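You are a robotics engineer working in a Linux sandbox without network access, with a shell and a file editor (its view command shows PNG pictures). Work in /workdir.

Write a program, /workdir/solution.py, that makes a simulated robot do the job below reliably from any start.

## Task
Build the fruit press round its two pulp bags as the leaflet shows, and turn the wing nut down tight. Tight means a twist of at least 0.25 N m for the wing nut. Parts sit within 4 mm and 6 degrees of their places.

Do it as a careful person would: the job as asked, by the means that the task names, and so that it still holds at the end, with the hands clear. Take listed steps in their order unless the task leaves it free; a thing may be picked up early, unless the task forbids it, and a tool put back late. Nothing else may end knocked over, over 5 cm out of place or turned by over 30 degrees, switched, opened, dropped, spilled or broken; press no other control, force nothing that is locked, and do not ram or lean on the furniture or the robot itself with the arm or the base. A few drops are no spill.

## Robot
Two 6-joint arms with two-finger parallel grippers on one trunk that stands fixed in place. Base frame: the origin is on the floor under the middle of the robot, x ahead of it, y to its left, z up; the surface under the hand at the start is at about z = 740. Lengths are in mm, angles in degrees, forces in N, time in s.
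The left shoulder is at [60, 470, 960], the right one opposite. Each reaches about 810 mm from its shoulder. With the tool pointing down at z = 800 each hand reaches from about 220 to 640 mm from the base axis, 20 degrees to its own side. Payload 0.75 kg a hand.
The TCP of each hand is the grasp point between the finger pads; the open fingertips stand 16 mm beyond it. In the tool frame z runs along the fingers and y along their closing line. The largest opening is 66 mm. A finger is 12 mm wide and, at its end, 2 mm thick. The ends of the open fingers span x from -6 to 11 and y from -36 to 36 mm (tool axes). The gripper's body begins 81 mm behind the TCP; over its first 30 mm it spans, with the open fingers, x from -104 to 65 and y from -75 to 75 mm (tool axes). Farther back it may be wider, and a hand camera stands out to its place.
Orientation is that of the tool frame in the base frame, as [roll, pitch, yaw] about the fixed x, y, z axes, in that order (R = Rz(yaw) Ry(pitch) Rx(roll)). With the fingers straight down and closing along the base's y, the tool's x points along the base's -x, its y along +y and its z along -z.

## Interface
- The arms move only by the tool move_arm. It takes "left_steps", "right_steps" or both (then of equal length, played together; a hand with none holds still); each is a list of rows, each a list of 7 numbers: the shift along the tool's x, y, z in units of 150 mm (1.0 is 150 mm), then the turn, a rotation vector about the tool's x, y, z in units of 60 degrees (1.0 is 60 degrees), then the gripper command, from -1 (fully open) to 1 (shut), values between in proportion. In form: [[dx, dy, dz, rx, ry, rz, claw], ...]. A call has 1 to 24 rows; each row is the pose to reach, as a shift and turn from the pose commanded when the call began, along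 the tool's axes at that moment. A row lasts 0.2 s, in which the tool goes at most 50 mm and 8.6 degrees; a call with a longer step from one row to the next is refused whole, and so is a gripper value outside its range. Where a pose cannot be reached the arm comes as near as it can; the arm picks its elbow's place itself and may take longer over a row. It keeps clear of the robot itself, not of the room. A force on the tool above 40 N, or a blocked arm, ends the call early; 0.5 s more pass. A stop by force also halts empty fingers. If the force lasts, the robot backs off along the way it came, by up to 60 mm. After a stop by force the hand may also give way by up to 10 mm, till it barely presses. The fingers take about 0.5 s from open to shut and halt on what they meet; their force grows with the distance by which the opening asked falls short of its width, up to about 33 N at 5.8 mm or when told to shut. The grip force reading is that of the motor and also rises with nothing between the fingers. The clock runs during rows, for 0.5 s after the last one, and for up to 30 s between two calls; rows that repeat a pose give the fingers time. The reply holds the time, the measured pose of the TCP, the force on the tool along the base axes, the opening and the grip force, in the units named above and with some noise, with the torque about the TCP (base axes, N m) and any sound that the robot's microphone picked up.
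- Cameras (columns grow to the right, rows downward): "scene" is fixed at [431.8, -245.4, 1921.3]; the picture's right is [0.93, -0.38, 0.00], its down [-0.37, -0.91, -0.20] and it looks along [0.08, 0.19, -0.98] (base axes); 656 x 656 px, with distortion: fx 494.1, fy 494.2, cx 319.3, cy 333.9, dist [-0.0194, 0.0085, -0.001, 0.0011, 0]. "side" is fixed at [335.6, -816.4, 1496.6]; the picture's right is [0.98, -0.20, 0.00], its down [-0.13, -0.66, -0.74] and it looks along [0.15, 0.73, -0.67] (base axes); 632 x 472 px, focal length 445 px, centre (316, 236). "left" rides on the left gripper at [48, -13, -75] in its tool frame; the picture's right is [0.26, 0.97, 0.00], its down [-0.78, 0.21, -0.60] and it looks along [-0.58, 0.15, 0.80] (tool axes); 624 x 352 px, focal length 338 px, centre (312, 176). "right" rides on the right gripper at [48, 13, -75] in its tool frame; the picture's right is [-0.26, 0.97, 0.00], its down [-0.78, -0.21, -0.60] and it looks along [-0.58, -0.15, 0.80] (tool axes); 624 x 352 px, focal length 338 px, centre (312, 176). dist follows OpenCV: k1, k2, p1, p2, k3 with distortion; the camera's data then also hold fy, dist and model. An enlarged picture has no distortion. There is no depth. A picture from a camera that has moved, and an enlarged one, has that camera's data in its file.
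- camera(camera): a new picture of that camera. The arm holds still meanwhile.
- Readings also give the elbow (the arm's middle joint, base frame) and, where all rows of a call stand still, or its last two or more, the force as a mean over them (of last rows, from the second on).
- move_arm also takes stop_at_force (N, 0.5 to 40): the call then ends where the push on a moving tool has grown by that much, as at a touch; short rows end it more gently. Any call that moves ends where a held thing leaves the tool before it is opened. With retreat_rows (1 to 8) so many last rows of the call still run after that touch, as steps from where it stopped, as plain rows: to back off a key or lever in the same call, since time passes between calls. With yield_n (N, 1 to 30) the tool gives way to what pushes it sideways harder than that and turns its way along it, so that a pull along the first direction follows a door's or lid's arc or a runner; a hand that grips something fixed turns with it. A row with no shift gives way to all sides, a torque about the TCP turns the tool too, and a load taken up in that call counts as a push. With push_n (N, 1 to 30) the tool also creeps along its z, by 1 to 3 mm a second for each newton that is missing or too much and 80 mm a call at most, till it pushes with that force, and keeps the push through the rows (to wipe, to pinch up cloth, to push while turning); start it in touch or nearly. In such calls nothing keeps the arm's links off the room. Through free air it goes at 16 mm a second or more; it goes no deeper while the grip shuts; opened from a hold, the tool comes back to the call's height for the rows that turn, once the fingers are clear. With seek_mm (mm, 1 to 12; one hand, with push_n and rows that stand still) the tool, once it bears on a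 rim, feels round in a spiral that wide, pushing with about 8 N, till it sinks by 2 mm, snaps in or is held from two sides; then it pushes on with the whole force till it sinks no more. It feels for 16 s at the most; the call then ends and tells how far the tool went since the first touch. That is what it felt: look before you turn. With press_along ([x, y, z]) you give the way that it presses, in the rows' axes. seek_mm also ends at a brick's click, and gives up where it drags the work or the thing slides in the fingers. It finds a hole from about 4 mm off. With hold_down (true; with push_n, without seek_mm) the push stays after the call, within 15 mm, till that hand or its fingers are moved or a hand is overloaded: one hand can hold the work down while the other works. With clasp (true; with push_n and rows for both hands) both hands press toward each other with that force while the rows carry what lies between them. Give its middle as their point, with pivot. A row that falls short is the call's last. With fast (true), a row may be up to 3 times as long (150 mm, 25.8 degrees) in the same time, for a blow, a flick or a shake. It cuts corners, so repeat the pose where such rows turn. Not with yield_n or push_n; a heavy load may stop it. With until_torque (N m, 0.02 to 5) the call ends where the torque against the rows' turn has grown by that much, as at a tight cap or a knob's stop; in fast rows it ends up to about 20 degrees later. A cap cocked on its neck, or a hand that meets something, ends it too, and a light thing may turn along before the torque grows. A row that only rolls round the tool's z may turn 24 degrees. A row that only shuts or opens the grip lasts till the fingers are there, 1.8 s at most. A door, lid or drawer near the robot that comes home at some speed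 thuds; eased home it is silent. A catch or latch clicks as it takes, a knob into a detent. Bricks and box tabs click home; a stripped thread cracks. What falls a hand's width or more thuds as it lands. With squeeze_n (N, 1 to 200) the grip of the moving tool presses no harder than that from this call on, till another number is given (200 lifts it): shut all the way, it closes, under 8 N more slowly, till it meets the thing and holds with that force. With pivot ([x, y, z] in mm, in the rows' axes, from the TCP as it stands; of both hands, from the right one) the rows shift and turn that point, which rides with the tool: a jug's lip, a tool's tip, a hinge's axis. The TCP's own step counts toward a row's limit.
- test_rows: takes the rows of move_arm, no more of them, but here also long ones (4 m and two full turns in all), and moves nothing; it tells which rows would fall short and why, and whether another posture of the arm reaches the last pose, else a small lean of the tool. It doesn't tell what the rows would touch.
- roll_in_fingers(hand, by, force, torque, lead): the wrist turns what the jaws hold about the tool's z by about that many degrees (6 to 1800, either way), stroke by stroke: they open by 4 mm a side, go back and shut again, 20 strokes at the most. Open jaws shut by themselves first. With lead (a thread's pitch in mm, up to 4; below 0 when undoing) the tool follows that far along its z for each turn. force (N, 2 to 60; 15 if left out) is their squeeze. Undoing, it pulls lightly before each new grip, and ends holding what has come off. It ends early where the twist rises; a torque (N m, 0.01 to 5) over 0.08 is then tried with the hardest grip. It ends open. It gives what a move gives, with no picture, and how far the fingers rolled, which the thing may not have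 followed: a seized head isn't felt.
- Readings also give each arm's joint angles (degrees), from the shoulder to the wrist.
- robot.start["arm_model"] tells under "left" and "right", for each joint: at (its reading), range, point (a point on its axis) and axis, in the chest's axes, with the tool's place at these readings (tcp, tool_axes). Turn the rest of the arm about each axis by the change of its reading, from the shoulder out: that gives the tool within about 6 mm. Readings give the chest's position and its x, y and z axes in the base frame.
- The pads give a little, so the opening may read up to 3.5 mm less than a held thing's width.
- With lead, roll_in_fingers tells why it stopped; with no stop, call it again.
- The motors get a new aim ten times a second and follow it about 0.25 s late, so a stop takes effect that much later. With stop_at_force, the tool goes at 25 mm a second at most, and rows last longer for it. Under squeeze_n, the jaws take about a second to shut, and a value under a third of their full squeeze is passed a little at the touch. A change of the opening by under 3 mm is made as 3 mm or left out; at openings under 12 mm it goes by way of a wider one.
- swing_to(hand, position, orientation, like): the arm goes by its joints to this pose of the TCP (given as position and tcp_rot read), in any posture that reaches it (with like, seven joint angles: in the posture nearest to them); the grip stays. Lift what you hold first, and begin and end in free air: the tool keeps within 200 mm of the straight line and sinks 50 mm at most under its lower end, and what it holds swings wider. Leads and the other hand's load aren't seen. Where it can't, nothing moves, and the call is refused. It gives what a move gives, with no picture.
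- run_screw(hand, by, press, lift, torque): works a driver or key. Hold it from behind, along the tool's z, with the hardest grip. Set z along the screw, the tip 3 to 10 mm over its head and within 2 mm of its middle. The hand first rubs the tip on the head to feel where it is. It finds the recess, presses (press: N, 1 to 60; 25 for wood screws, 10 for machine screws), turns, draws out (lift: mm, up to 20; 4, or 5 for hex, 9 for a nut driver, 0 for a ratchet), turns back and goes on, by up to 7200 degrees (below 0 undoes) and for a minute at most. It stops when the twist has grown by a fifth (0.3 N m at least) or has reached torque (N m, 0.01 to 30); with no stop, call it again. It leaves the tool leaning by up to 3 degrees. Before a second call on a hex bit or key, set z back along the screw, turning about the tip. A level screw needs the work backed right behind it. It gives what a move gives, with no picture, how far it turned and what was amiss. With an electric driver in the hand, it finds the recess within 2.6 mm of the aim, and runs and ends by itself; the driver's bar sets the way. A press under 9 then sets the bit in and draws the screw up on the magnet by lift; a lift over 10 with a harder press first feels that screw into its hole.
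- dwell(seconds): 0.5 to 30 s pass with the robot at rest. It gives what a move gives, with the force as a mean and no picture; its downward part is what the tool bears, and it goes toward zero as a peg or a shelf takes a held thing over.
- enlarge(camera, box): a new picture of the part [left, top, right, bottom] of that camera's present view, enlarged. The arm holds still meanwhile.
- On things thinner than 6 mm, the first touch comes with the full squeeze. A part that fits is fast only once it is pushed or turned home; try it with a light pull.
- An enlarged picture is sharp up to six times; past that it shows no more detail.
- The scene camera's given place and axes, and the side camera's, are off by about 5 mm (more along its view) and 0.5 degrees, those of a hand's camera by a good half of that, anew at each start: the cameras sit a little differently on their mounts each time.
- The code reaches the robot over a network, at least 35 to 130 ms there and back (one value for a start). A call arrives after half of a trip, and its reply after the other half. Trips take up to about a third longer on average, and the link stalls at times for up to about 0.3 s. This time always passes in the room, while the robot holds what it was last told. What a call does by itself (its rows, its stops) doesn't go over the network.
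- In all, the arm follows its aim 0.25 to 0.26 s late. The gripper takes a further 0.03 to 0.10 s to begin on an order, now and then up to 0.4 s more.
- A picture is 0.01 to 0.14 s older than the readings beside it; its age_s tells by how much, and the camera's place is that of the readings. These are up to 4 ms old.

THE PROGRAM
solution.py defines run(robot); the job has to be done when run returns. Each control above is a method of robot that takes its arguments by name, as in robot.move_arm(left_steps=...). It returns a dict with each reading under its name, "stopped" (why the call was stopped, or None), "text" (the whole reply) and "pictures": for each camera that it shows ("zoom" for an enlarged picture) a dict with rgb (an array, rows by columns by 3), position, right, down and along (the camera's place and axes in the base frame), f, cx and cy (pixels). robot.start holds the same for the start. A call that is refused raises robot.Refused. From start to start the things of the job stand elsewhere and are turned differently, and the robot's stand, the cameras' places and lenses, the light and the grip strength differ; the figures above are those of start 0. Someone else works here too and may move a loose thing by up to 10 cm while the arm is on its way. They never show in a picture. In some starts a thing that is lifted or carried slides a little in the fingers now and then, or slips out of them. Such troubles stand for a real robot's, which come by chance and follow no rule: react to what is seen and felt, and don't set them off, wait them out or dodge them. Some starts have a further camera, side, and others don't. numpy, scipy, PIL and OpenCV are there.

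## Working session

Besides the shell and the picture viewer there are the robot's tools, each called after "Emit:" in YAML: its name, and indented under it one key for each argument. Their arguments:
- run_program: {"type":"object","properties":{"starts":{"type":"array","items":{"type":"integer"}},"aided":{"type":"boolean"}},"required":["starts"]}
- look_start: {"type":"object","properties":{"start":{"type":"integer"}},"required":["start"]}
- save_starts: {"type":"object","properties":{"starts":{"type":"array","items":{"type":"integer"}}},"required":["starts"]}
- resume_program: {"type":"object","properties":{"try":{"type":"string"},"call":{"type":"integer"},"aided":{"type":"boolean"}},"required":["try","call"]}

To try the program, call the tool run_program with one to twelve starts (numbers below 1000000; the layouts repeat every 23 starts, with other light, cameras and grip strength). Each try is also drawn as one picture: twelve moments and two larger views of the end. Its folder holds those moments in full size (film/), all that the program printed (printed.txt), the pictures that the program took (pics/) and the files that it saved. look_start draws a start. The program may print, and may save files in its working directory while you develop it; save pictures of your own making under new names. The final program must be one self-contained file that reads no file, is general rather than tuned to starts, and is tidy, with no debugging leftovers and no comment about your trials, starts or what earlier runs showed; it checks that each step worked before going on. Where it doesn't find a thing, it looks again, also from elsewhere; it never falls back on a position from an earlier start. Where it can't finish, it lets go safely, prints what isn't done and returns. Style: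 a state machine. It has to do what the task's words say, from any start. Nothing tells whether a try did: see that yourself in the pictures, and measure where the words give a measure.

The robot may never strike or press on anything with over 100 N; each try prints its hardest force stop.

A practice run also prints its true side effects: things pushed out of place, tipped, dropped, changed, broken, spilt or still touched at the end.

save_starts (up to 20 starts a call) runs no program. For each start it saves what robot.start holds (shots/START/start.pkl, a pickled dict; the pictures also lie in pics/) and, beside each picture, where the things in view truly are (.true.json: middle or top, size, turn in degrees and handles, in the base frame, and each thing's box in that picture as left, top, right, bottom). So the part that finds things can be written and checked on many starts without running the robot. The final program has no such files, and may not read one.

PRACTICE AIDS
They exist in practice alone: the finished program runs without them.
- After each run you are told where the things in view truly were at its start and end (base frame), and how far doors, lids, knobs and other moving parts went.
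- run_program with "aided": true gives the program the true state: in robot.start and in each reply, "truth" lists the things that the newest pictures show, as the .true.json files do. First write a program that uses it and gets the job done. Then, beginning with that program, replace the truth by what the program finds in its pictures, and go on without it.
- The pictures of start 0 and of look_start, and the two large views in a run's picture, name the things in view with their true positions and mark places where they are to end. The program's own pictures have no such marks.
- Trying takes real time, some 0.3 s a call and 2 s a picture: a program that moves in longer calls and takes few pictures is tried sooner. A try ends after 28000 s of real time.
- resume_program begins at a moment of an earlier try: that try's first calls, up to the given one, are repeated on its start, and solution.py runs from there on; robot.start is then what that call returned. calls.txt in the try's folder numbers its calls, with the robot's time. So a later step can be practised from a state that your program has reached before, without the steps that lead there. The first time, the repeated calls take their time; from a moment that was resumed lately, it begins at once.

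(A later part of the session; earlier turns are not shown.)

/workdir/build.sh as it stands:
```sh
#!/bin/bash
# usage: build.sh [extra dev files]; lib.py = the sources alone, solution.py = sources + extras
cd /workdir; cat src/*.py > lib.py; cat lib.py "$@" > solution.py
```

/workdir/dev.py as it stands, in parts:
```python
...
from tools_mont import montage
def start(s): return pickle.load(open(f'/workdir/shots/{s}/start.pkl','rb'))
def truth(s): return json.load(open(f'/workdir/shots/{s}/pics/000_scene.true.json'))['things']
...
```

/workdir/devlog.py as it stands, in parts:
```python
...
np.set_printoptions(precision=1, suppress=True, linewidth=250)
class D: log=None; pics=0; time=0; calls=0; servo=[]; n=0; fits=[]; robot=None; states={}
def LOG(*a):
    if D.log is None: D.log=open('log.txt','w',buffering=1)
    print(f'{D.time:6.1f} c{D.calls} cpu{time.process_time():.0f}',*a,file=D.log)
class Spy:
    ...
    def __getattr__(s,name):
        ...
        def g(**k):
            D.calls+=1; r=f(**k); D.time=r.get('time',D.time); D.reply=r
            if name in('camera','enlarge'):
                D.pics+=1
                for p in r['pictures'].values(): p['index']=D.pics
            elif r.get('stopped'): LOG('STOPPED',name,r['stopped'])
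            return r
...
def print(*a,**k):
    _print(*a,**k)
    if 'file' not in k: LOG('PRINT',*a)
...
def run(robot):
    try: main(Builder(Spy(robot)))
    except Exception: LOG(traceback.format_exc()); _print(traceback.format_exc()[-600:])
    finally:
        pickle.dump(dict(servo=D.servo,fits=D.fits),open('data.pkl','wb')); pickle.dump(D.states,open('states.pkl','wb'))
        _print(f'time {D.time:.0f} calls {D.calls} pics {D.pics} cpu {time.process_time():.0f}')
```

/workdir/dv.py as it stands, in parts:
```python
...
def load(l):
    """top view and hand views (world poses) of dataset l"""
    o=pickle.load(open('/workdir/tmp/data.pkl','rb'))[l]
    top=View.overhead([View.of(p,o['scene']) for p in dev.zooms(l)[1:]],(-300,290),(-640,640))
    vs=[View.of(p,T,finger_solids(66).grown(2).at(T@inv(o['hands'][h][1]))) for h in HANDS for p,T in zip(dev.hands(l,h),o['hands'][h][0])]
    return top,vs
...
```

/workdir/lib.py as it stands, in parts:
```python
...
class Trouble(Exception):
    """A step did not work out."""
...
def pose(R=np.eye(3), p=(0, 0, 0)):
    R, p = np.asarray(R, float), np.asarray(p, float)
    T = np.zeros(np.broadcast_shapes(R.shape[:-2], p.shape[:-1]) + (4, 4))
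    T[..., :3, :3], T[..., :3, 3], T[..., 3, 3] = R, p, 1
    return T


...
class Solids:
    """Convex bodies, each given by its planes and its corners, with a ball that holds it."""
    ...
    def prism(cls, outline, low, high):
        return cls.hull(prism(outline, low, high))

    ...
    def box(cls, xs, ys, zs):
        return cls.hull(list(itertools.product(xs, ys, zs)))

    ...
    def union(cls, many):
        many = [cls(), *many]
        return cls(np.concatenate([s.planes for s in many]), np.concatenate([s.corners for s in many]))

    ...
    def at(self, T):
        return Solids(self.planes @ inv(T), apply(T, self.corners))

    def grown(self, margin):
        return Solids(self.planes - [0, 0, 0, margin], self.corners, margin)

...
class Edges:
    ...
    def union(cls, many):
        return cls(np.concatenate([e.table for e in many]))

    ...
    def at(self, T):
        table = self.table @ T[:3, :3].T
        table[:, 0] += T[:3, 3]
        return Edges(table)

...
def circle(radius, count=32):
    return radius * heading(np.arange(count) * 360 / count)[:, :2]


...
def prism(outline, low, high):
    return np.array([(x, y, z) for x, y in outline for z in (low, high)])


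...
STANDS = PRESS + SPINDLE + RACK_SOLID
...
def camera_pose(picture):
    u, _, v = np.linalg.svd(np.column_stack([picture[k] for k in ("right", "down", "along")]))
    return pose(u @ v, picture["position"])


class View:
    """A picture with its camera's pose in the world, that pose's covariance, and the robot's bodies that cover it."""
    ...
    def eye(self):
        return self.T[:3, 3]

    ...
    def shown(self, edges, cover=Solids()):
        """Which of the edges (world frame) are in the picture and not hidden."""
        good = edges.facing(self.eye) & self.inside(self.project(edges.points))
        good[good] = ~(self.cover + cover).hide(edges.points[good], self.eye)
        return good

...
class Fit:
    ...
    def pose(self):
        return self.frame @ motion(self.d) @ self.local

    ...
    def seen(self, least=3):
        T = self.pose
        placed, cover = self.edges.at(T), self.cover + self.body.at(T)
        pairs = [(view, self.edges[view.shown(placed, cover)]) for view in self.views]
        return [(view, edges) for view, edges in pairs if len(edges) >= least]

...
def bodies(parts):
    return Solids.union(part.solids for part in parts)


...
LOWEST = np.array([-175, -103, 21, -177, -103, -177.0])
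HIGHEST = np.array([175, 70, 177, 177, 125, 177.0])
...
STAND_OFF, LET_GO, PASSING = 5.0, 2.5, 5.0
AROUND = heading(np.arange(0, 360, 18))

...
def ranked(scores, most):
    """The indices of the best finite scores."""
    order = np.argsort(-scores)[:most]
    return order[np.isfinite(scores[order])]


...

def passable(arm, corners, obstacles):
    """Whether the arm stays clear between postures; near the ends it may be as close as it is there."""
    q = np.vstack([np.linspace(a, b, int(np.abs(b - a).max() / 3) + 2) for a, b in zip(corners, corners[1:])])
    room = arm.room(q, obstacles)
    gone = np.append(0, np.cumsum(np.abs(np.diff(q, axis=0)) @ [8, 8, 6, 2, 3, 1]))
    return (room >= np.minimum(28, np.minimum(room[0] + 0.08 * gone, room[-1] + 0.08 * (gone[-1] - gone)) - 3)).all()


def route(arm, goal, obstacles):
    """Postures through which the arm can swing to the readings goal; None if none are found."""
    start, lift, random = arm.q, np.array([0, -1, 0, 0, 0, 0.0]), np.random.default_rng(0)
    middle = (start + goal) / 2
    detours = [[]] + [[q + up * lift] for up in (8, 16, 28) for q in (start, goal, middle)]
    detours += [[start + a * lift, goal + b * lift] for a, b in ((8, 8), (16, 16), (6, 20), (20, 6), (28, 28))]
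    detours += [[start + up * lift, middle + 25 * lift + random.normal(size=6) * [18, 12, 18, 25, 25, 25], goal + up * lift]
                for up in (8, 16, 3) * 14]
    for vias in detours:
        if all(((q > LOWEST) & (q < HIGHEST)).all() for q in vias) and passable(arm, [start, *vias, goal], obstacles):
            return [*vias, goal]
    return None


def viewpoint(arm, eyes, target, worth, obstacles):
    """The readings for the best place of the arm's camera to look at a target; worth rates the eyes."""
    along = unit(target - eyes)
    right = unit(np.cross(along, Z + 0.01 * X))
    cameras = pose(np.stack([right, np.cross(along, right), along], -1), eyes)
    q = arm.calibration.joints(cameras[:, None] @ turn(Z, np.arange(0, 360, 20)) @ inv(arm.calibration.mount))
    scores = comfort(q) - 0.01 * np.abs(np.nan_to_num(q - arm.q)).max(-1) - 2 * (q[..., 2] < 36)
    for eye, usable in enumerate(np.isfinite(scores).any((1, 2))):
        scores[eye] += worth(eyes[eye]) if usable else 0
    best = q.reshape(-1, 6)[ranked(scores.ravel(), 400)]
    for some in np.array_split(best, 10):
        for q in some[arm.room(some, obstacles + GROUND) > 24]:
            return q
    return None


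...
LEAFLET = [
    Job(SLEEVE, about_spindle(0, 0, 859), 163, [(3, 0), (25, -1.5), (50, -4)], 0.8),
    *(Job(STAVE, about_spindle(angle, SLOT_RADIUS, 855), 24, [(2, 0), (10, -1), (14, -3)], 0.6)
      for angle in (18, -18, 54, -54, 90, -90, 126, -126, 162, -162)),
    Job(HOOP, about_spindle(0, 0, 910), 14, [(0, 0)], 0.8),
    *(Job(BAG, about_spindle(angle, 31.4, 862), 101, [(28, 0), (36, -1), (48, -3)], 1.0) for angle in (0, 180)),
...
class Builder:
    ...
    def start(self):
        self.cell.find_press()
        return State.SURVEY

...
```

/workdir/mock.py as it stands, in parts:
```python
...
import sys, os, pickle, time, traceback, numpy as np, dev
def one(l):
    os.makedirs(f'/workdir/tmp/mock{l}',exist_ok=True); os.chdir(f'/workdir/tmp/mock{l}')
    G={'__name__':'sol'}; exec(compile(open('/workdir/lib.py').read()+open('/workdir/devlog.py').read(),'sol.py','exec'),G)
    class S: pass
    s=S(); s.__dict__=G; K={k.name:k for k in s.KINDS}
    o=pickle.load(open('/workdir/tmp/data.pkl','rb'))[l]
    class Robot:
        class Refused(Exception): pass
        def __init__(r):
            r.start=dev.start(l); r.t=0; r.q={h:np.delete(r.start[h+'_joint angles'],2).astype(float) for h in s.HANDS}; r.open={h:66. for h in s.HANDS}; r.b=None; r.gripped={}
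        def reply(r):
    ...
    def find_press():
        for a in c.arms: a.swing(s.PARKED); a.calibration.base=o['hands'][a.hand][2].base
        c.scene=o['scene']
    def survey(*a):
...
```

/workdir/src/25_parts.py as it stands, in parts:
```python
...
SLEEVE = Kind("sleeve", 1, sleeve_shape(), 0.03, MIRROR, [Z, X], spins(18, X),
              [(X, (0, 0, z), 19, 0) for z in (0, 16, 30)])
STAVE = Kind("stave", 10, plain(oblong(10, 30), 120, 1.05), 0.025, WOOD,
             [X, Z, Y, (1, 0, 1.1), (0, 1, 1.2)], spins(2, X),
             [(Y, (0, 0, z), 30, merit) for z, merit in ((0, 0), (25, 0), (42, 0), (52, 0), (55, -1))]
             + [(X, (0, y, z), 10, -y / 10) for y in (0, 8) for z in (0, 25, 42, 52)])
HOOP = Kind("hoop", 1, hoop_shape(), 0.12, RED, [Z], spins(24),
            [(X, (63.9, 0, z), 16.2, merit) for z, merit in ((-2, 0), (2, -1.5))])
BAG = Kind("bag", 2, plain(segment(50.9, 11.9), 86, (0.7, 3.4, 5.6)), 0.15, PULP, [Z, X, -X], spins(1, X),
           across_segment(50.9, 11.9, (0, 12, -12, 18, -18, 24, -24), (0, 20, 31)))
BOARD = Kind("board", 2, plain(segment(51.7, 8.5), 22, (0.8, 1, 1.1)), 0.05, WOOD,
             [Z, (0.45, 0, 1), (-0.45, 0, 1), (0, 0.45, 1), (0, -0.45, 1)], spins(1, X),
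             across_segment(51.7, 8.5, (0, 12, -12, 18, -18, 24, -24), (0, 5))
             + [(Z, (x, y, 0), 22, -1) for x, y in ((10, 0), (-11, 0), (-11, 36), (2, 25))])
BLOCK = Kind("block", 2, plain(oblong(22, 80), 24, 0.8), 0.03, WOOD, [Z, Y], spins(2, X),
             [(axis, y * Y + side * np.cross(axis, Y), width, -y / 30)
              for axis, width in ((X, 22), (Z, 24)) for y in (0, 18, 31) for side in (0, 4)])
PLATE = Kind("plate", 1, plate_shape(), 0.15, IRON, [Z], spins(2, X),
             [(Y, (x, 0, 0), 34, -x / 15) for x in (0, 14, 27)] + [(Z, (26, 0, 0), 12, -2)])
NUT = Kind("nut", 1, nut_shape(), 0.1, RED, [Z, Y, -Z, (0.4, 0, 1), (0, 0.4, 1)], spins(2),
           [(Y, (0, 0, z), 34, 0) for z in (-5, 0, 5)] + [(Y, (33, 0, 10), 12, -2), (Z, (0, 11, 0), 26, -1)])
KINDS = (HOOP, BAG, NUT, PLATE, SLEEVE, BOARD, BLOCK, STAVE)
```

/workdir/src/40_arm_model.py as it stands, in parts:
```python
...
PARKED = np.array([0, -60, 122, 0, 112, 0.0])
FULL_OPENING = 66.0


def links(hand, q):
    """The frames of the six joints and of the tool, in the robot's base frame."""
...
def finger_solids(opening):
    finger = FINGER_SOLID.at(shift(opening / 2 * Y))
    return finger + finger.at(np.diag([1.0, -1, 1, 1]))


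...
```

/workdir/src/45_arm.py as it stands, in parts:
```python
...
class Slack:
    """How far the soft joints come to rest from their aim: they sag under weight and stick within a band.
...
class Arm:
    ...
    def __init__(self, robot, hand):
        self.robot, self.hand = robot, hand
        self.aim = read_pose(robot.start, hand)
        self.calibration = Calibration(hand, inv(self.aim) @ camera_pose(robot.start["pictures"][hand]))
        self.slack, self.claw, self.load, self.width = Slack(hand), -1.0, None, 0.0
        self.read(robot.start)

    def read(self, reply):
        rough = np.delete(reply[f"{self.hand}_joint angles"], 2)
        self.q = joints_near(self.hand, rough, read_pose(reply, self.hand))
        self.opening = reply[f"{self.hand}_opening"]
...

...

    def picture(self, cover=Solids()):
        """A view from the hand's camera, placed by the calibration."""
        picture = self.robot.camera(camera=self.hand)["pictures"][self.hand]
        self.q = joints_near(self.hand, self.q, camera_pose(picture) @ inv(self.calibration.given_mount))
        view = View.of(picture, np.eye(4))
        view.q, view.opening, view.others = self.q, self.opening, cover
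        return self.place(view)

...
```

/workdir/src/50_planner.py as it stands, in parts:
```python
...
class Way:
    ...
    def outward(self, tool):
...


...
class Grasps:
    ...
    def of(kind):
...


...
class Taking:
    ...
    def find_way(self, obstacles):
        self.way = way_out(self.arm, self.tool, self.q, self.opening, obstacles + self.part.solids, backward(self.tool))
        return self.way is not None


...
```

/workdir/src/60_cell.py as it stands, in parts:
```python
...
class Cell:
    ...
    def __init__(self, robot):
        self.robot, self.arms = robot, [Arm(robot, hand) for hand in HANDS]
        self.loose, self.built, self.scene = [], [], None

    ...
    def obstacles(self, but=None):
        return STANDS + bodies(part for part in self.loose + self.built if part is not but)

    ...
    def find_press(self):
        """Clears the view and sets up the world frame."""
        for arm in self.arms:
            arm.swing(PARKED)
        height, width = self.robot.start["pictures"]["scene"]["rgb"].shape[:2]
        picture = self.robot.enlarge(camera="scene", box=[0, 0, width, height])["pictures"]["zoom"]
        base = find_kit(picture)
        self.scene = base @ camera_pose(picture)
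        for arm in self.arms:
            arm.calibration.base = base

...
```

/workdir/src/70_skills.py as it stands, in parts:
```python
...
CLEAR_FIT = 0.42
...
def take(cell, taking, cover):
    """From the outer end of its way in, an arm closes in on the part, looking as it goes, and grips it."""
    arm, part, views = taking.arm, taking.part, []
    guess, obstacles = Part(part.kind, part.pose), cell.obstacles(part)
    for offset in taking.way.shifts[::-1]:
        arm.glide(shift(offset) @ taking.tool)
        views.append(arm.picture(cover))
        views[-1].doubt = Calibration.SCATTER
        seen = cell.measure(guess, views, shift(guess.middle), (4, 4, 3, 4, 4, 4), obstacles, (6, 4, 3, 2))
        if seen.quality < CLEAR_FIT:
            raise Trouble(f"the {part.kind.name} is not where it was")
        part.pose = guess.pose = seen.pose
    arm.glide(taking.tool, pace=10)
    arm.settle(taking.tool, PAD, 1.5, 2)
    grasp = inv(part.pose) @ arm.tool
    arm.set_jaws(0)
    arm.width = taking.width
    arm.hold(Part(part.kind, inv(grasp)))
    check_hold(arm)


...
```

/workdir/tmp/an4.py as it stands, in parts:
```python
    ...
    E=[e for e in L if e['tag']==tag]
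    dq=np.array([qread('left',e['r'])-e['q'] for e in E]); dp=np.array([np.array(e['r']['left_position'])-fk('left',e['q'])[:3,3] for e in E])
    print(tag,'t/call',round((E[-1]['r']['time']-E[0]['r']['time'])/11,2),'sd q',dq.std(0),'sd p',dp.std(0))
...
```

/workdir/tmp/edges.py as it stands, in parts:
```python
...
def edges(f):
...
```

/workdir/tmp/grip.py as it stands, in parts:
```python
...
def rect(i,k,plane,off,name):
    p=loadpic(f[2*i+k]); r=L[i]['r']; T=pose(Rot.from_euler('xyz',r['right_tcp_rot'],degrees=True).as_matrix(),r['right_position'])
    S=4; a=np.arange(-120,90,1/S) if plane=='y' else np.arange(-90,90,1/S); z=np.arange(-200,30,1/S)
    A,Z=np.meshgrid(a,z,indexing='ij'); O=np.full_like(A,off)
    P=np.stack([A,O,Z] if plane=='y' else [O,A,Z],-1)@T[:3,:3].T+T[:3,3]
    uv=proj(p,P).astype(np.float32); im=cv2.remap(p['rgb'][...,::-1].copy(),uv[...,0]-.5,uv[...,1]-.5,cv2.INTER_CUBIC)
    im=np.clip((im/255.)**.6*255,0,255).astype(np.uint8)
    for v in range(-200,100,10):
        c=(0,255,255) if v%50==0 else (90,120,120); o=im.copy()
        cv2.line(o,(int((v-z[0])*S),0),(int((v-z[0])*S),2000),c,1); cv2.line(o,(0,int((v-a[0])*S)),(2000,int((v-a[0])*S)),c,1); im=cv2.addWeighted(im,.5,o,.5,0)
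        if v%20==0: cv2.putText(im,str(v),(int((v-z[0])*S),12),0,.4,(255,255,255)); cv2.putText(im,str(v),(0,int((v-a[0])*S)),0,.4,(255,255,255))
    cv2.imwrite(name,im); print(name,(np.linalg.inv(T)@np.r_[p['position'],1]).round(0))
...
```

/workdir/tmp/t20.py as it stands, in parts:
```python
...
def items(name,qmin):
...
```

View /workdir/tmp/a.png

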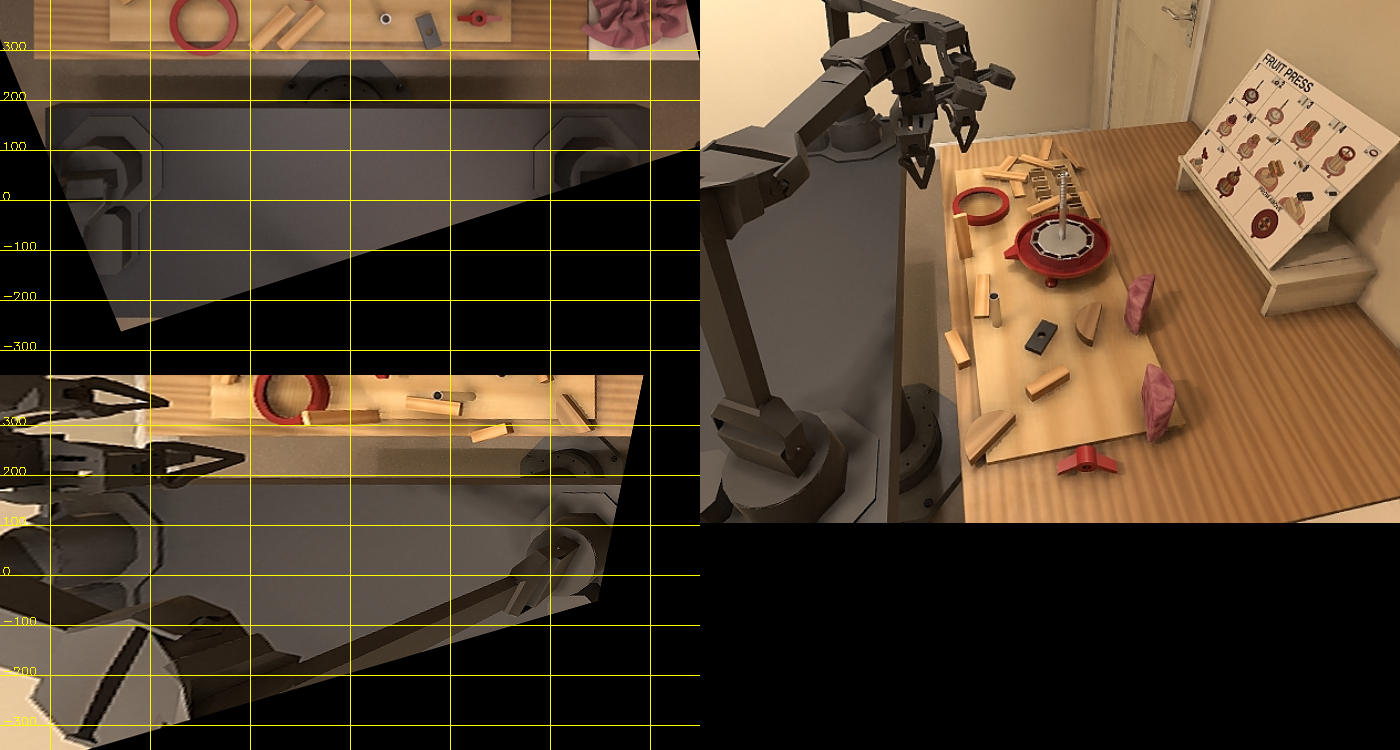

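```bash
cd /workdir && python - <<'E'
def sub(p,a,b,n=1):
    s=open(p).read(); assert s.count(a)>=1,(p,a); open(p,'w').write(s.replace(a,b) if n==0 else s.replace(a,b,n))
sub('src/40_arm_model.py','''FULL_OPENING = 66.0
''','''FULL_OPENING = 66.0
TRUNK = Solids.union([Solids.box((-250, 212), (-620, 620), (700, 866)),
                      *(Solids.prism(circle(100, 8) + (60, y), 830, 1010) for y in (-470, 470))])
''')
sub('src/60_cell.py','''self.loose, self.built, self.scene = [], [], None''','''self.loose, self.built, self.scene, self.stands = [], [], None, STANDS''')
sub('src/60_cell.py','''return STANDS + bodies(part for part in self.loose + self.built if part is not but)''','''return self.stands + bodies(part for part in self.loose + self.built if part is not but)''')
sub('src/60_cell.py','''        self.scene = base @ camera_pose(picture)
''','''        self.scene, self.stands = base @ camera_pose(picture), STANDS + TRUNK.at(base)
''')
sub('mock.py','''c.scene=o['scene']''','''c.scene=o['scene']; c.stands=s.STANDS+s.TRUNK.at(a.calibration.base)''')
sub('src/25_parts.py','KINDS = (HOOP, BAG, NUT, PLATE, SLEEVE, BOARD, BLOCK, STAVE)','KINDS = (HOOP, BAG, NUT, PLATE, BOARD, BLOCK, SLEEVE, STAVE)')
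# sight
sub('src/45_arm.py','''        self.slack, self.claw, self.load, self.width = Slack(hand), -1.0, None, 0.0
''','''        self.slack, self.claw, self.load, self.width = Slack(hand), -1.0, None, 0.0
        self.sample = View.of(robot.start["pictures"][hand], np.eye(4))
''')
sub('src/45_arm.py','''    def picture(self, cover''','''    def sight(self, tool, opening, part, cover):
        """How many stretches of a part's edges the camera would see with the tool at a pose."""
        self.sample.T, self.sample.cover = tool @ self.calibration.mount, finger_solids(opening).grown(2).at(tool)
        return self.sample.shown(part.kind.edges.at(part.pose), cover + part.kind.core.at(part.pose)).sum()

    def picture(self, cover''')
sub('src/50_planner.py','''        return self.way is not None
''','''        return self.way is not None and max(self.arm.sight(tool, self.opening, self.part, obstacles)
                                            for tool in self.way.outward(self.tool)) >= 10
''')
sub('src/70_skills.py','''        if seen.quality < CLEAR_FIT:
            raise Trouble(f"the {part.kind.name} is not where it was")
        part.pose = guess.pose = seen.pose
''','''        if seen.quality > CLEAR_FIT:
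            part.pose = guess.pose = seen.pose
    if seen.quality < CLEAR_FIT:
        raise Trouble(f"the {part.kind.name} is not where it was")
''')
sub('devlog.py','''print(f'{D.time:6.1f} c{D.calls} cpu{time.process_time():.0f}',*a,file=D.log)''','''print(f'{D.time:.0f}s c{D.calls} u{time.process_time():.0f}',*a,file=D.log)''')
sub('devlog.py','''D.calls+=1; r=f(**k);''','''t0=time.time(); r=f(**k); D.calls+=1; D.real[name]=D.real.get(name,0)+time.time()-t0;''')
sub('devlog.py','''states={}''','''states={}; real={}''')
sub('devlog.py','''cpu {time.process_time():.0f}')''','''cpu {time.process_time():.0f}'); LOG({k:round(v) for k,v in D.real.items()})''')
import pickle,numpy as np
tab={tuple(np.round(pickle.load(open(f'shots/{s}/start.pkl','rb'))['left_position']+pickle.load(open(f'shots/{s}/start.pkl','rb'))['right_position']).astype(int).tolist()):s for s in range(40)}
print(len(tab))
open('devstarts.py','w').write('STARTS='+repr(tab).replace(' ','')+'''
def which(robot):
    p=np.array(robot.start['left_position']+robot.start['right_position']); return STARTS[min(STARTS,key=lambda k:np.abs(p-k).sum())]
''')
E
cat > tmp/m_first.py <<'E'
def main(b):
    s=which(b.cell.robot); LOG('start',s)
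    L=LEAFLET; b.jobs={0:L[:4],3:L[:4],5:L[1:4],8:L[1:4],11:[L[12],L[-1]],13:[L[-1]]}[s]; b.troubles=6; b.run()
E
timeout 500 ./py mock.py 0 3 5 8 2>&1 | cut -c1-400; ./build.sh devlog.py devstarts.py tmp/m_first.py
```

```text
40
sol.py:2026: UserWarning: Gimbal lock detected. Setting third angle to zero since it is not possible to uniquely determine all angles.
sol.py:2026: UserWarning: Gimbal lock detected. Setting third angle to zero since it is not possible to uniquely determine all angles.
0: sim 822s pics 253 calls 765 cpu 40 | the press is built
3: sim 853s pics 238 calls 777 cpu 39 | PUT: the right arm finds no way to its work | CHOOSE: no stave is in view | PUT: the left arm finds no way to its work | the press is built
sol.py:2026: UserWarning: Gimbal lock detected. Setting third angle to zero since it is not possible to uniquely determine all angles.
sol.py:2026: UserWarning: Gimbal lock detected. Setting third angle to zero since it is not possible to uniquely determine all angles.
5: sim 577s pics 189 calls 558 cpu 39 | PUT: the right arm finds no way to its work | PUT: the right arm finds no way to its work | CHOOSE: no stave is in view | CHOOSE: no stave is in view | CHOOSE: no bag can be taken | PICK: the right arm finds no way to its work | the press is built
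8: sim 747s pics 222 calls 691 cpu 51 | CHOOSE: no stave can be taken | CHOOSE: no stave can be taken | CHOOSE: no stave can be taken | FINISH: the left arm has no way back
```

```bash
cd /workdir && grep -B7 "no way" tmp/mock3/log.txt tmp/mock5/log.txt tmp/mock8/log.txt -h | cut -c1-230 | grep -v "fit\|jaws"
```

```text
206s c189 u12   glide l 70mm miss [-0.  0.  0.] F [0 0 0] open 40.0
207s c190 u12   glide r 0mm miss [-0. -0.  0.] F [0 0 0] open 10
207s c191 u12 CARRY stave 
207s c191 u12 PUT stave put [ 35. -48. 855.] drop 2 q[ 48.  50.  75.  19. -37. -15.] in[[-34.0, 0.0, 10.0], [-67.0, 0.0, 20.0]] back[-57. -41.   0.] score 4.8
209s c192 u12   swing l [  0 -60 122   0 112   0] err [ 0.  0.  0. -0.  0.  0.]
209s c192 u12 PRINT PUT: the right arm finds no way to its work
--
554s c502 u28   glide r 70mm miss [-0.  0. -0.] F [0 0 0] open 48.516366390290365
554s c503 u28   glide l 0mm miss [-0.  0. -0.] F [0 0 0] open 37.31188880748228
554s c504 u28 CARRY bag 
554s c504 u28 PUT bag put [-31.   0. 862.] drop 36 q[ 31.  33.  55.  26.  76. -61.] in[[-10.0, 32.0, 10.0], [-21.0, 64.0, 20.0]] back[ 0. 53. 46.] score 3.6
557s c505 u28   swing r [  0 -60 122   0 112   0] err [-0.  0.  0.  0.  0. -0.]
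557s c505 u29 PRINT PUT: the left arm finds no way to its work
--
207s c190 u51   glide l 70mm miss [-0.  0.  0.] F [0 0 0] open 40.0
208s c191 u51   glide r 0mm miss [0. 0. 0.] F [0 0 0] open 10
208s c192 u51 CARRY stave 
208s c192 u51 PUT stave put [ 35. -48. 855.] drop 2 q[33. 41. 54.  2. 55. -4.] in[[-34.0, 0.0, 10.0], [-67.0, 0.0, 20.0]] back[-28. -21.  61.] score 4.8
210s c193 u52   swing l [  0 -60 122   0 112   0] err [ 0.  0.  0. -0.  0.  0.]
210s c193 u52 PRINT PUT: the right arm finds no way to its work
--
265s c247 u55   glide l 70mm miss [0. 0. 0.] F [0 0 0] open 40.0
266s c248 u55   glide r 0mm miss [-0.  0.  0.] F [0 0 0] open 10
266s c249 u55 CARRY stave 
266s c249 u55 PUT stave put [  0. -60. 855.] drop 2 q[  41.   36.   65.  -23.   57. -130.] in[[-27.0, 20.0, 10.0], [-54.0, 39.0, 20.0]] back[-13.  -0.  69.] score 4.8
268s c250 u55   swing l [ 17 -18 108 -55  27 -38] err [ 0.  0. -0.  0.  0. -0.]
271s c251 u55   swing l [  0 -60 122   0 112   0] err [ 0.  0.  0. -0.  0.  0.]
271s c251 u55   swing l [  0 -60 122   0 112   0] err [ 0.  0.  0. -0.  0.  0.]
271s c251 u55 PRINT PUT: the right arm finds no way to its work
--
445s c424 u70   glide r 70mm miss [-0. -0. -0.] F [0 0 0] open 46.53888487966134
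445s c424 u70 CHECK board 
445s c427 u70 CHOOSE board 
445s c427 u71 PICK board take board[ -11. -195.  764.] right w40 pad[ -2. -26.   7.] dir[0.01, 0.63, -0.77] q[ 5. 46. 84. 49. 57. 65.] way[ -0. -44.  54.] score 6.3 skew 0
449s c429 u71   swing l [  0 -60 122   0 112   0] err [ 0.  0.  0. -0.  0.  0.]
449s c429 u72 PRINT PICK: the right arm finds no way to its work
--
742s c681 u91   glide l 70mm miss [-0. -0. -0.] F [0 0 0] open 12
743s c685 u91   glide l 4mm miss [ 0. -0.  0.] F [0 0 0] open 12
744s c686 u91   glide l* 7mm miss [-0. -0. -0.] F [0 0 0] open 12
747s c688 u92   glide l 70mm miss [-0.  0. -0.] F [0 0 0] open 17.0
747s c688 u92 CHECK nut 
747s c691 u92 FINISH [] 
747s c691 u92 PRINT FINISH: the left arm has no way back
```

```bash
cd /workdir && cat > tools_sub.py <<'E'
def sub(p,a,b,n=1):
    p=p if '/' in p or p.endswith('.py') else __import__('glob').glob(f'/workdir/src/{p}*.py')[0]
    s=open(p).read(); assert s.count(a)>=1,(p,a); open(p,'w').write(s.replace(a,b) if n==0 else s.replace(a,b,n))
def swap(p,start,end,new):
    """replace from the text start up to (not including) the text end"""
    p=p if '/' in p or p.endswith('.py') else __import__('glob').glob(f'/workdir/src/{p}*.py')[0]
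    s=open(p).read(); i=s.index(start); j=s.index(end,i+1) if end else len(s); open(p,'w').write(s[:i]+new+s[j:])
E
python - <<'E'
from tools_sub import *
swap('50','def passable','def viewpoint','''def passable(arm, corners, obstacles):
    """Whether the arm stays clear between postures; near the ends it may be as close as it is there."""
    q = np.vstack([np.linspace(a, b, int(np.abs(b - a).max() / 3) + 2) for a, b in zip(corners, corners[1:])])
    room = arm.room(q, obstacles)
    gone = np.append(0, np.cumsum(np.abs(np.diff(q, axis=0)) @ [8, 8, 6, 2, 3, 1]))
    needed = [end - 2 + 0.08 * np.maximum(far - 150, 0) for end, far in ((room[0], gone), (room[-1], gone[-1] - gone))]
    return (room >= np.minimum(26, np.minimum(*needed))).all() and ((q > LOWEST) & (q < HIGHEST)).all()


def clearings(arm, q, obstacles):
    """Postures near q, with more room, that the arm reaches without coming closer to anything."""
    steps = np.random.default_rng(0).normal(size=(90, 6)) * [7, 6, 9, 9, 9, 9] + 9 * LIFT
    room = arm.room(q + steps[:, None] * np.linspace(0, 1, 6)[:, None], obstacles, 60)
    return q + steps[ranked(np.where(room.min(1) > np.minimum(room[:, 0] - 2, 26), room.mean(1), -np.inf), 4)]


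def route(arm, goal, obstacles):
    """Postures through which the arm can swing to the readings goal; None if none are found."""
    start, middle, random = arm.q, (arm.q + goal) / 2, np.random.default_rng(0)

    def detours():
        yield []
        yield from ([q + up * LIFT] for up in (8, 16, 28) for q in (start, goal, middle))
        yield from ([start + a * LIFT, goal + b * LIFT] for a, b in ((8, 8), (16, 16), (6, 20), (20, 6), (28, 28)))
        ends = list(itertools.product(clearings(arm, start, obstacles), clearings(arm, goal, obstacles)))
        yield from ends
        for scatter in (0, 1, 1, 1):
            yield from ([a, middle + 25 * LIFT + scatter * random.normal(size=6) * [18, 12, 18, 25, 25, 25], b] for a, b in ends)

    return next(([*vias, goal] for vias in detours() if passable(arm, [start, *vias, goal], obstacles)), None)


''')
sub('50','AROUND = heading','LIFT = np.array([0, -1.0, 0, 0, 0, 0])\nAROUND = heading')
sub('mock.py',"def one(l):","import warnings; warnings.simplefilter('ignore')\ndef one(l):")
E
timeout 500 ./py mock.py 3 5 8 11 2>&1 | cut -c1-400; ./build.sh devlog.py devstarts.py tmp/m_first.py
```

```text
3: sim 887s pics 259 calls 823 cpu 50 | CHOOSE: no stave is in view | the press is built
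5: sim 657s pics 209 calls 626 cpu 46 | CHOOSE: no stave is in view | CHOOSE: no stave is in view | CHOOSE: no bag can be taken | the press is built
8: sim 755s pics 222 calls 694 cpu 49 | CHOOSE: no stave can be taken | CHOOSE: no stave can be taken | CHOOSE: no stave can be taken | the press is built
11: sim 636s pics 217 calls 620 cpu 37 | CHOOSE: no stave is in view | CHOOSE: no stave is in view | the press is built
```

Emit:
run_program:
  starts: [0,3,5,8,11,13]

```text
start 0: the program ran to its end; ended at 364 s after 316 calls; force stops 0; side effects: none; picture: runs/015_start0/film.png
truly, at the start (base frame, mm): spindle sleeve middle [355.0, -175.0, 792.0], turned -90.0 degrees; stave middle [629.0, 164.0, 757.0], turned -179.0 degrees; stave middle [310.0, 35.0, 812.0], turned -79.0 degrees; stave middle [580.0, 480.0, 745.0], turned -64.0 degrees; stave middle [464.0, 298.0, 757.0], turned -128.0 degrees; stave middle [334.0, -96.0, 757.0], turned 175.0 degrees; stave middle [645.0, 406.0, 752.0], turned -169.0 degrees; stave middle [528.0, 158.0, 781.0], turned 128.0 degrees; stave middle [440.0, 332.0, 767.0], turned 64.0 degrees; stave middle [444.0, 386.0, 757.0], turned 144.0 degrees; stave middle [542.0, 394.0, 757.0], turned -85.0 degrees; top hoop middle [362.0, 214.0, 761.0], turned 9.0 degrees; pulp bag middle [626.0, -212.0, 795.0], turned 55.0 degrees; half-round board middle [308.0, -404.0, 763.0], turned 39.0 degrees; press block middle [275.0, -220.0, 751.0], turned -74.0 degrees; pulp bag middle [590.0, -428.0, 795.0], turned -102.0 degrees
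truly, at the end (base frame, mm): spindle sleeve middle [541.0, -20.0, 827.0], turned 162.0 degrees; stave middle [629.0, 164.0, 757.0], turned -179.0 degrees; stave middle [575.0, -2.0, 852.0], turned 18.0 degrees; stave middle [580.0, 480.0, 745.0], turned -64.0 degrees; stave middle [464.0, 298.0, 757.0], turned 176.0 degrees; stave middle [554.0, 27.0, 852.0], turned 54.0 degrees; stave middle [646.0, 406.0, 752.0], turned -169.0 degrees; stave middle [528.0, 158.0, 781.0], turned 147.0 degrees; stave middle [575.0, -38.0, 852.0], turned 161.0 degrees; stave middle [444.0, 386.0, 757.0], turned -124.0 degrees; stave middle [542.0, 394.0, 757.0], turned -87.0 degrees; top hoop middle [362.0, 214.0, 761.0], turned 9.0 degrees; pulp bag middle [626.0, -212.0, 795.0], turned 55.0 degrees; half-round board middle [308.0, -404.0, 763.0], turned 39.0 degrees; press block middle [275.0, -220.0, 751.0], turned -74.0 degrees; pulp bag middle [590.0, -428.0, 795.0], turned -102.0 degrees
PICK: the stave is not where it was
the press is built
time 364 calls 316 pics 103 cpu 49

start 3: the program ran to its end; ended at 130 s after 107 calls; force stops 0; side effects: press stave8 is still touched; picture: runs/015_start3/film.png
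truly, at the start (base frame, mm): spindle sleeve middle [355.0, -75.0, 792.0], turned -90.0 degrees; stave middle [685.0, 263.0, 751.0], turned -180.0 degrees; stave middle [559.0, 264.0, 781.0], turned 145.0 degrees; stave middle [600.0, 472.0, 757.0], turned 176.0 degrees; stave middle [332.0, 161.0, 757.0], turned -23.0 degrees; stave middle [427.0, 433.0, 757.0], turned 169.0 degrees; stave middle [535.0, 592.0, 745.0], turned 10.0 degrees; stave middle [462.0, 538.0, 753.0], turned 90.0 degrees; stave middle [690.0, 329.0, 751.0], turned 0.0 degrees; stave middle [523.0, 464.0, 812.0], turned -55.0 degrees; stave middle [334.0, 99.0, 757.0], turned -27.0 degrees; top hoop middle [347.0, 305.0, 761.0], turned -31.0 degrees; pulp bag middle [647.0, -117.0, 793.0], turned 167.0 degrees; half-round board middle [497.0, -101.0, 763.0], turned 103.0 degrees; press block middle [645.0, -240.0, 762.0], turned 8.0 degrees; pulp bag middle [554.0, -287.0, 795.0], turned -91.0 degrees
truly, at the end (base frame, mm): spindle sleeve middle [510.0, 207.0, 761.0], turned 68.0 degrees; stave middle [685.0, 263.0, 751.0], turned -180.0 degrees; stave middle [559.0, 264.0, 781.0], turned 135.0 degrees; stave middle [600.0, 472.0, 757.0], turned 176.0 degrees; stave middle [332.0, 161.0, 757.0], turned -24.0 degrees; stave middle [427.0, 433.0, 757.0], turned 170.0 degrees; stave middle [535.0, 592.0, 745.0], turned 10.0 degrees; stave middle [462.0, 538.0, 753.0], turned 90.0 degrees; stave middle [690.0, 329.0, 751.0], turned 0.0 degrees; stave middle [523.0, 465.0, 884.0], turned -54.0 degrees; stave middle [334.0, 99.0, 757.0], turned -29.0 degrees; top hoop middle [347.0, 305.0, 761.0], turned -31.0 degrees; pulp bag middle [647.0, -117.0, 793.0], turned 167.0 degrees; half-round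 board middle [497.0, -101.0, 763.0], turned 103.0 degrees; press block middle [645.0, -240.0, 762.0], turned 8.0 degrees; pulp bag middle [554.0, -287.0, 795.0], turned -91.0 degrees
PUT: the left arm refused a move: it found no way there; nothing moved
not done: stave, stave, stave
time 130 calls 106 pics 38 cpu 23

start 5: the program ran to its end; ended at 81 s after 70 calls; force stops 0; side effects: press stave4 is still touched; picture: runs/015_start5/film.png
truly, at the start (base frame, mm): spindle sleeve middle [405.0, -225.0, 792.0], turned -90.0 degrees; stave middle [532.0, 369.0, 755.0], turned -90.0 degrees; stave middle [633.0, 406.0, 757.0], turned -90.0 degrees; stave middle [575.0, 323.0, 757.0], turned 130.0 degrees; stave middle [448.0, 278.0, 757.0], turned -156.0 degrees; stave middle [374.0, -9.0, 757.0], turned 13.0 degrees; stave middle [580.0, 147.0, 781.0], turned -94.0 degrees; stave middle [446.0, 359.0, 757.0], turned -90.0 degrees; stave middle [394.0, 56.0, 757.0], turned 14.0 degrees; stave middle [656.0, 358.0, 758.0], turned -90.0 degrees; stave middle [525.0, 65.0, 757.0], turned 171.0 degrees; top hoop middle [445.0, 180.0, 761.0], turned -90.0 degrees; pulp bag middle [662.0, -282.0, 795.0], turned 5.0 degrees; half-round board middle [560.0, -265.0, 763.0], turned -90.0 degrees; press block middle [496.0, -232.0, 764.0], turned 99.0 degrees; pulp bag middle [699.0, -444.0, 793.0], turned 30.0 degrees
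truly, at the end (base frame, mm): spindle sleeve middle [405.0, -225.0, 792.0], turned -90.0 degrees; stave middle [532.0, 369.0, 755.0], turned -90.0 degrees; stave middle [633.0, 406.0, 757.0], turned -90.0 degrees; stave middle [575.0, 323.0, 757.0], turned 130.0 degrees; stave middle [448.0, 278.0, 757.0], turned -156.0 degrees; stave middle [374.0, -11.0, 823.0], turned -90.0 degrees; stave middle [580.0, 147.0, 781.0], turned -94.0 degrees; stave middle [446.0, 359.0, 757.0], turned -90.0 degrees; stave middle [394.0, 56.0, 757.0], turned 14.0 degrees; stave middle [656.0, 358.0, 758.0], turned -90.0 degrees; stave middle [525.0, 65.0, 757.0], turned 171.0 degrees; top hoop middle [445.0, 180.0, 761.0], turned -90.0 degrees; pulp bag middle [662.0, -282.0, 795.0], turned 5.0 degrees; half-round board middle [560.0, -265.0, 763.0], turned -90.0 degrees; press block middle [496.0, -232.0, 764.0], turned 99.0 degrees; pulp bag middle [699.0, -444.0, 793.0], turned 30.0 degrees
PUT: the right arm refused a move: it found no way there; nothing moved
not done: stave, stave, stave
time 81 calls 69 pics 26 cpu 20

start 8: the program ran to its end; ended at 196 s after 164 calls; force stops 0; side effects: press stave2 is still touched; picture: runs/015_start8/film.png
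truly, at the start (base frame, mm): spindle sleeve middle [355.0, -75.0, 792.0], turned -90.0 degrees; stave middle [491.0, 516.0, 756.0], turned -90.0 degrees; stave middle [360.0, 194.0, 757.0], turned 170.0 degrees; stave middle [407.0, 430.0, 812.0], turned -27.0 degrees; stave middle [587.0, 261.0, 781.0], turned 113.0 degrees; stave middle [589.0, 434.0, 801.0], turned 90.0 degrees; stave middle [625.0, 447.0, 757.0], turned -173.0 degrees; stave middle [452.0, 458.0, 757.0], turned 171.0 degrees; stave middle [631.0, 531.0, 745.0], turned -98.0 degrees; stave middle [619.0, -53.0, 757.0], turned 171.0 degrees; stave middle [528.0, 592.0, 755.0], turned -179.0 degrees; top hoop middle [395.0, 330.0, 761.0], turned -90.0 degrees; pulp bag middle [607.0, -134.0, 795.0], turned 44.0 degrees; half-round board middle [455.0, -147.0, 763.0], turned 175.0 degrees; press block middle [321.0, 26.0, 764.0], turned 59.0 degrees; pulp bag middle [652.0, -234.0, 792.0], turned 167.0 degrees
truly, at the end (base frame, mm): spindle sleeve middle [355.0, -75.0, 792.0], turned -90.0 degrees; stave middle [575.0, 62.0, 852.0], turned 162.0 degrees; stave middle [360.0, 194.0, 757.0], turned 170.0 degrees; stave middle [406.0, 387.0, 870.0], turned -27.0 degrees; stave middle [587.0, 261.0, 781.0], turned 114.0 degrees; stave middle [589.0, 434.0, 801.0], turned 90.0 degrees; stave middle [625.0, 447.0, 757.0], turned -173.0 degrees; stave middle [452.0, 458.0, 757.0], turned 170.0 degrees; stave middle [631.0, 531.0, 745.0], turned -98.0 degrees; stave middle [619.0, -53.0, 757.0], turned 170.0 degrees; stave middle [575.0, 98.0, 852.0], turned -162.0 degrees; top hoop middle [395.0, 330.0, 761.0], turned -90.0 degrees; pulp bag middle [607.0, -134.0, 795.0], turned 44.0 degrees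; half-round board middle [455.0, -147.0, 763.0], turned 175.0 degrees; press block middle [321.0, 26.0, 764.0], turned 59.0 degrees; pulp bag middle [652.0, -234.0, 792.0], turned 167.0 degrees
PUT: the left arm refused a move: it found no way there; nothing moved
not done: stave
time 196 calls 163 pics 53 cpu 29

start 11: the program ran to its end; ended at 143 s after 128 calls; force stops 0; side effects: none; picture: runs/015_start11/film.png
truly, at the start (base frame, mm): spindle sleeve middle [355.0, -175.0, 792.0], turned -90.0 degrees; stave middle [611.0, 269.0, 812.0], turned -81.0 degrees; stave middle [369.0, 340.0, 757.0], turned 171.0 degrees; stave middle [359.0, -17.0, 757.0], turned 167.0 degrees; stave middle [420.0, 118.0, 757.0], turned 171.0 degrees; stave middle [521.0, 356.0, 812.0], turned 19.0 degrees; stave middle [432.0, 345.0, 812.0], turned 114.0 degrees; stave middle [658.0, 330.0, 765.0], turned 180.0 degrees; stave middle [558.0, 356.0, 767.0], turned 180.0 degrees; stave middle [627.0, 383.0, 759.0], turned -180.0 degrees; stave middle [486.0, 405.0, 757.0], turned -100.0 degrees; top hoop middle [395.0, 230.0, 761.0], turned -90.0 degrees; pulp bag middle [553.0, -204.0, 795.0], turned 122.0 degrees; half-round board middle [516.0, -464.0, 760.0], turned -8.0 degrees; press block middle [408.0, -177.0, 764.0], turned -66.0 degrees; pulp bag middle [587.0, -352.0, 795.0], turned -87.0 degrees
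truly, at the end (base frame, mm): spindle sleeve middle [355.0, -175.0, 792.0], turned -90.0 degrees; stave middle [611.0, 269.0, 812.0], turned -81.0 degrees; stave middle [369.0, 340.0, 757.0], turned -180.0 degrees; stave middle [359.0, -17.0, 757.0], turned 179.0 degrees; stave middle [420.0, 118.0, 757.0], turned -180.0 degrees; stave middle [521.0, 356.0, 812.0], turned 19.0 degrees; stave middle [432.0, 345.0, 812.0], turned 114.0 degrees; stave middle [658.0, 330.0, 765.0], turned 180.0 degrees; stave middle [558.0, 356.0, 767.0], turned 180.0 degrees; stave middle [627.0, 383.0, 759.0], turned -180.0 degrees; stave middle [486.0, 405.0, 757.0], turned -100.0 degrees; top hoop middle [395.0, 230.0, 761.0], turned -90.0 degrees; pulp bag middle [553.0, -204.0, 795.0], turned 122.0 degrees; half-round board middle [516.0, -464.0, 760.0], turned -8.0 degrees; press block middle [408.0, -177.0, 764.0], turned -66.0 degrees; pulp bag middle [551.0, -14.0, 861.0], turned -91.0 degrees
the press is built
time 143 calls 128 pics 47 cpu 23

start 13: the program ran to its end; ended at 104 s after 83 calls; force stops 0; side effects: press nut is still touched; picture: runs/015_start13/film.png
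truly, at the start (base frame, mm): spindle sleeve middle [405.0, -75.0, 792.0], turned -90.0 degrees; stave middle [682.0, 258.0, 812.0], turned 113.0 degrees; stave middle [392.0, 169.0, 757.0], turned -164.0 degrees; stave middle [480.0, 272.0, 776.0], turned 122.0 degrees; stave middle [617.0, 493.0, 757.0], turned -136.0 degrees; stave middle [443.0, 451.0, 757.0], turned 174.0 degrees; stave middle [549.0, 592.0, 755.0], turned -177.0 degrees; stave middle [663.0, 442.0, 800.0], turned 93.0 degrees; stave middle [588.0, 256.0, 781.0], turned 135.0 degrees; stave middle [489.0, 212.0, 757.0], turned 174.0 degrees; stave middle [529.0, 452.0, 757.0], turned 175.0 degrees; top hoop middle [445.0, 330.0, 761.0], turned -90.0 degrees; pulp bag middle [657.0, -137.0, 795.0], turned -29.0 degrees; half-round board middle [410.0, -362.0, 759.0], turned 180.0 degrees; press block middle [373.0, 21.0, 764.0], turned -146.0 degrees; pulp bag middle [499.0, -227.0, 795.0], turned 17.0 degrees
truly, at the end (base frame, mm): spindle sleeve middle [405.0, -75.0, 792.0], turned -90.0 degrees; stave middle [682.0, 258.0, 812.0], turned 113.0 degrees; stave middle [392.0, 169.0, 757.0], turned -164.0 degrees; stave middle [480.0, 272.0, 776.0], turned 122.0 degrees; stave middle [617.0, 493.0, 757.0], turned -137.0 degrees; stave middle [443.0, 451.0, 757.0], turned 178.0 degrees; stave middle [549.0, 592.0, 755.0], turned -177.0 degrees; stave middle [663.0, 442.0, 800.0], turned 93.0 degrees; stave middle [588.0, 256.0, 781.0], turned 138.0 degrees; stave middle [489.0, 212.0, 757.0], turned 178.0 degrees; stave middle [529.0, 452.0, 757.0], turned 179.0 degrees; top hoop middle [445.0, 330.0, 761.0], turned -90.0 degrees; pulp bag middle [657.0, -137.0, 795.0], turned -29.0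 degrees; half-round board middle [410.0, -362.0, 759.0], turned 180.0 degrees; press block middle [373.0, 21.0, 764.0], turned -145.0 degrees; pulp bag middle [499.0, -227.0, 795.0], turned 17.0 degrees
PUT: the left arm refused a move: it found no way there; nothing moved
not done: nut
time 104 calls 82 pics 29 cpu 20
```

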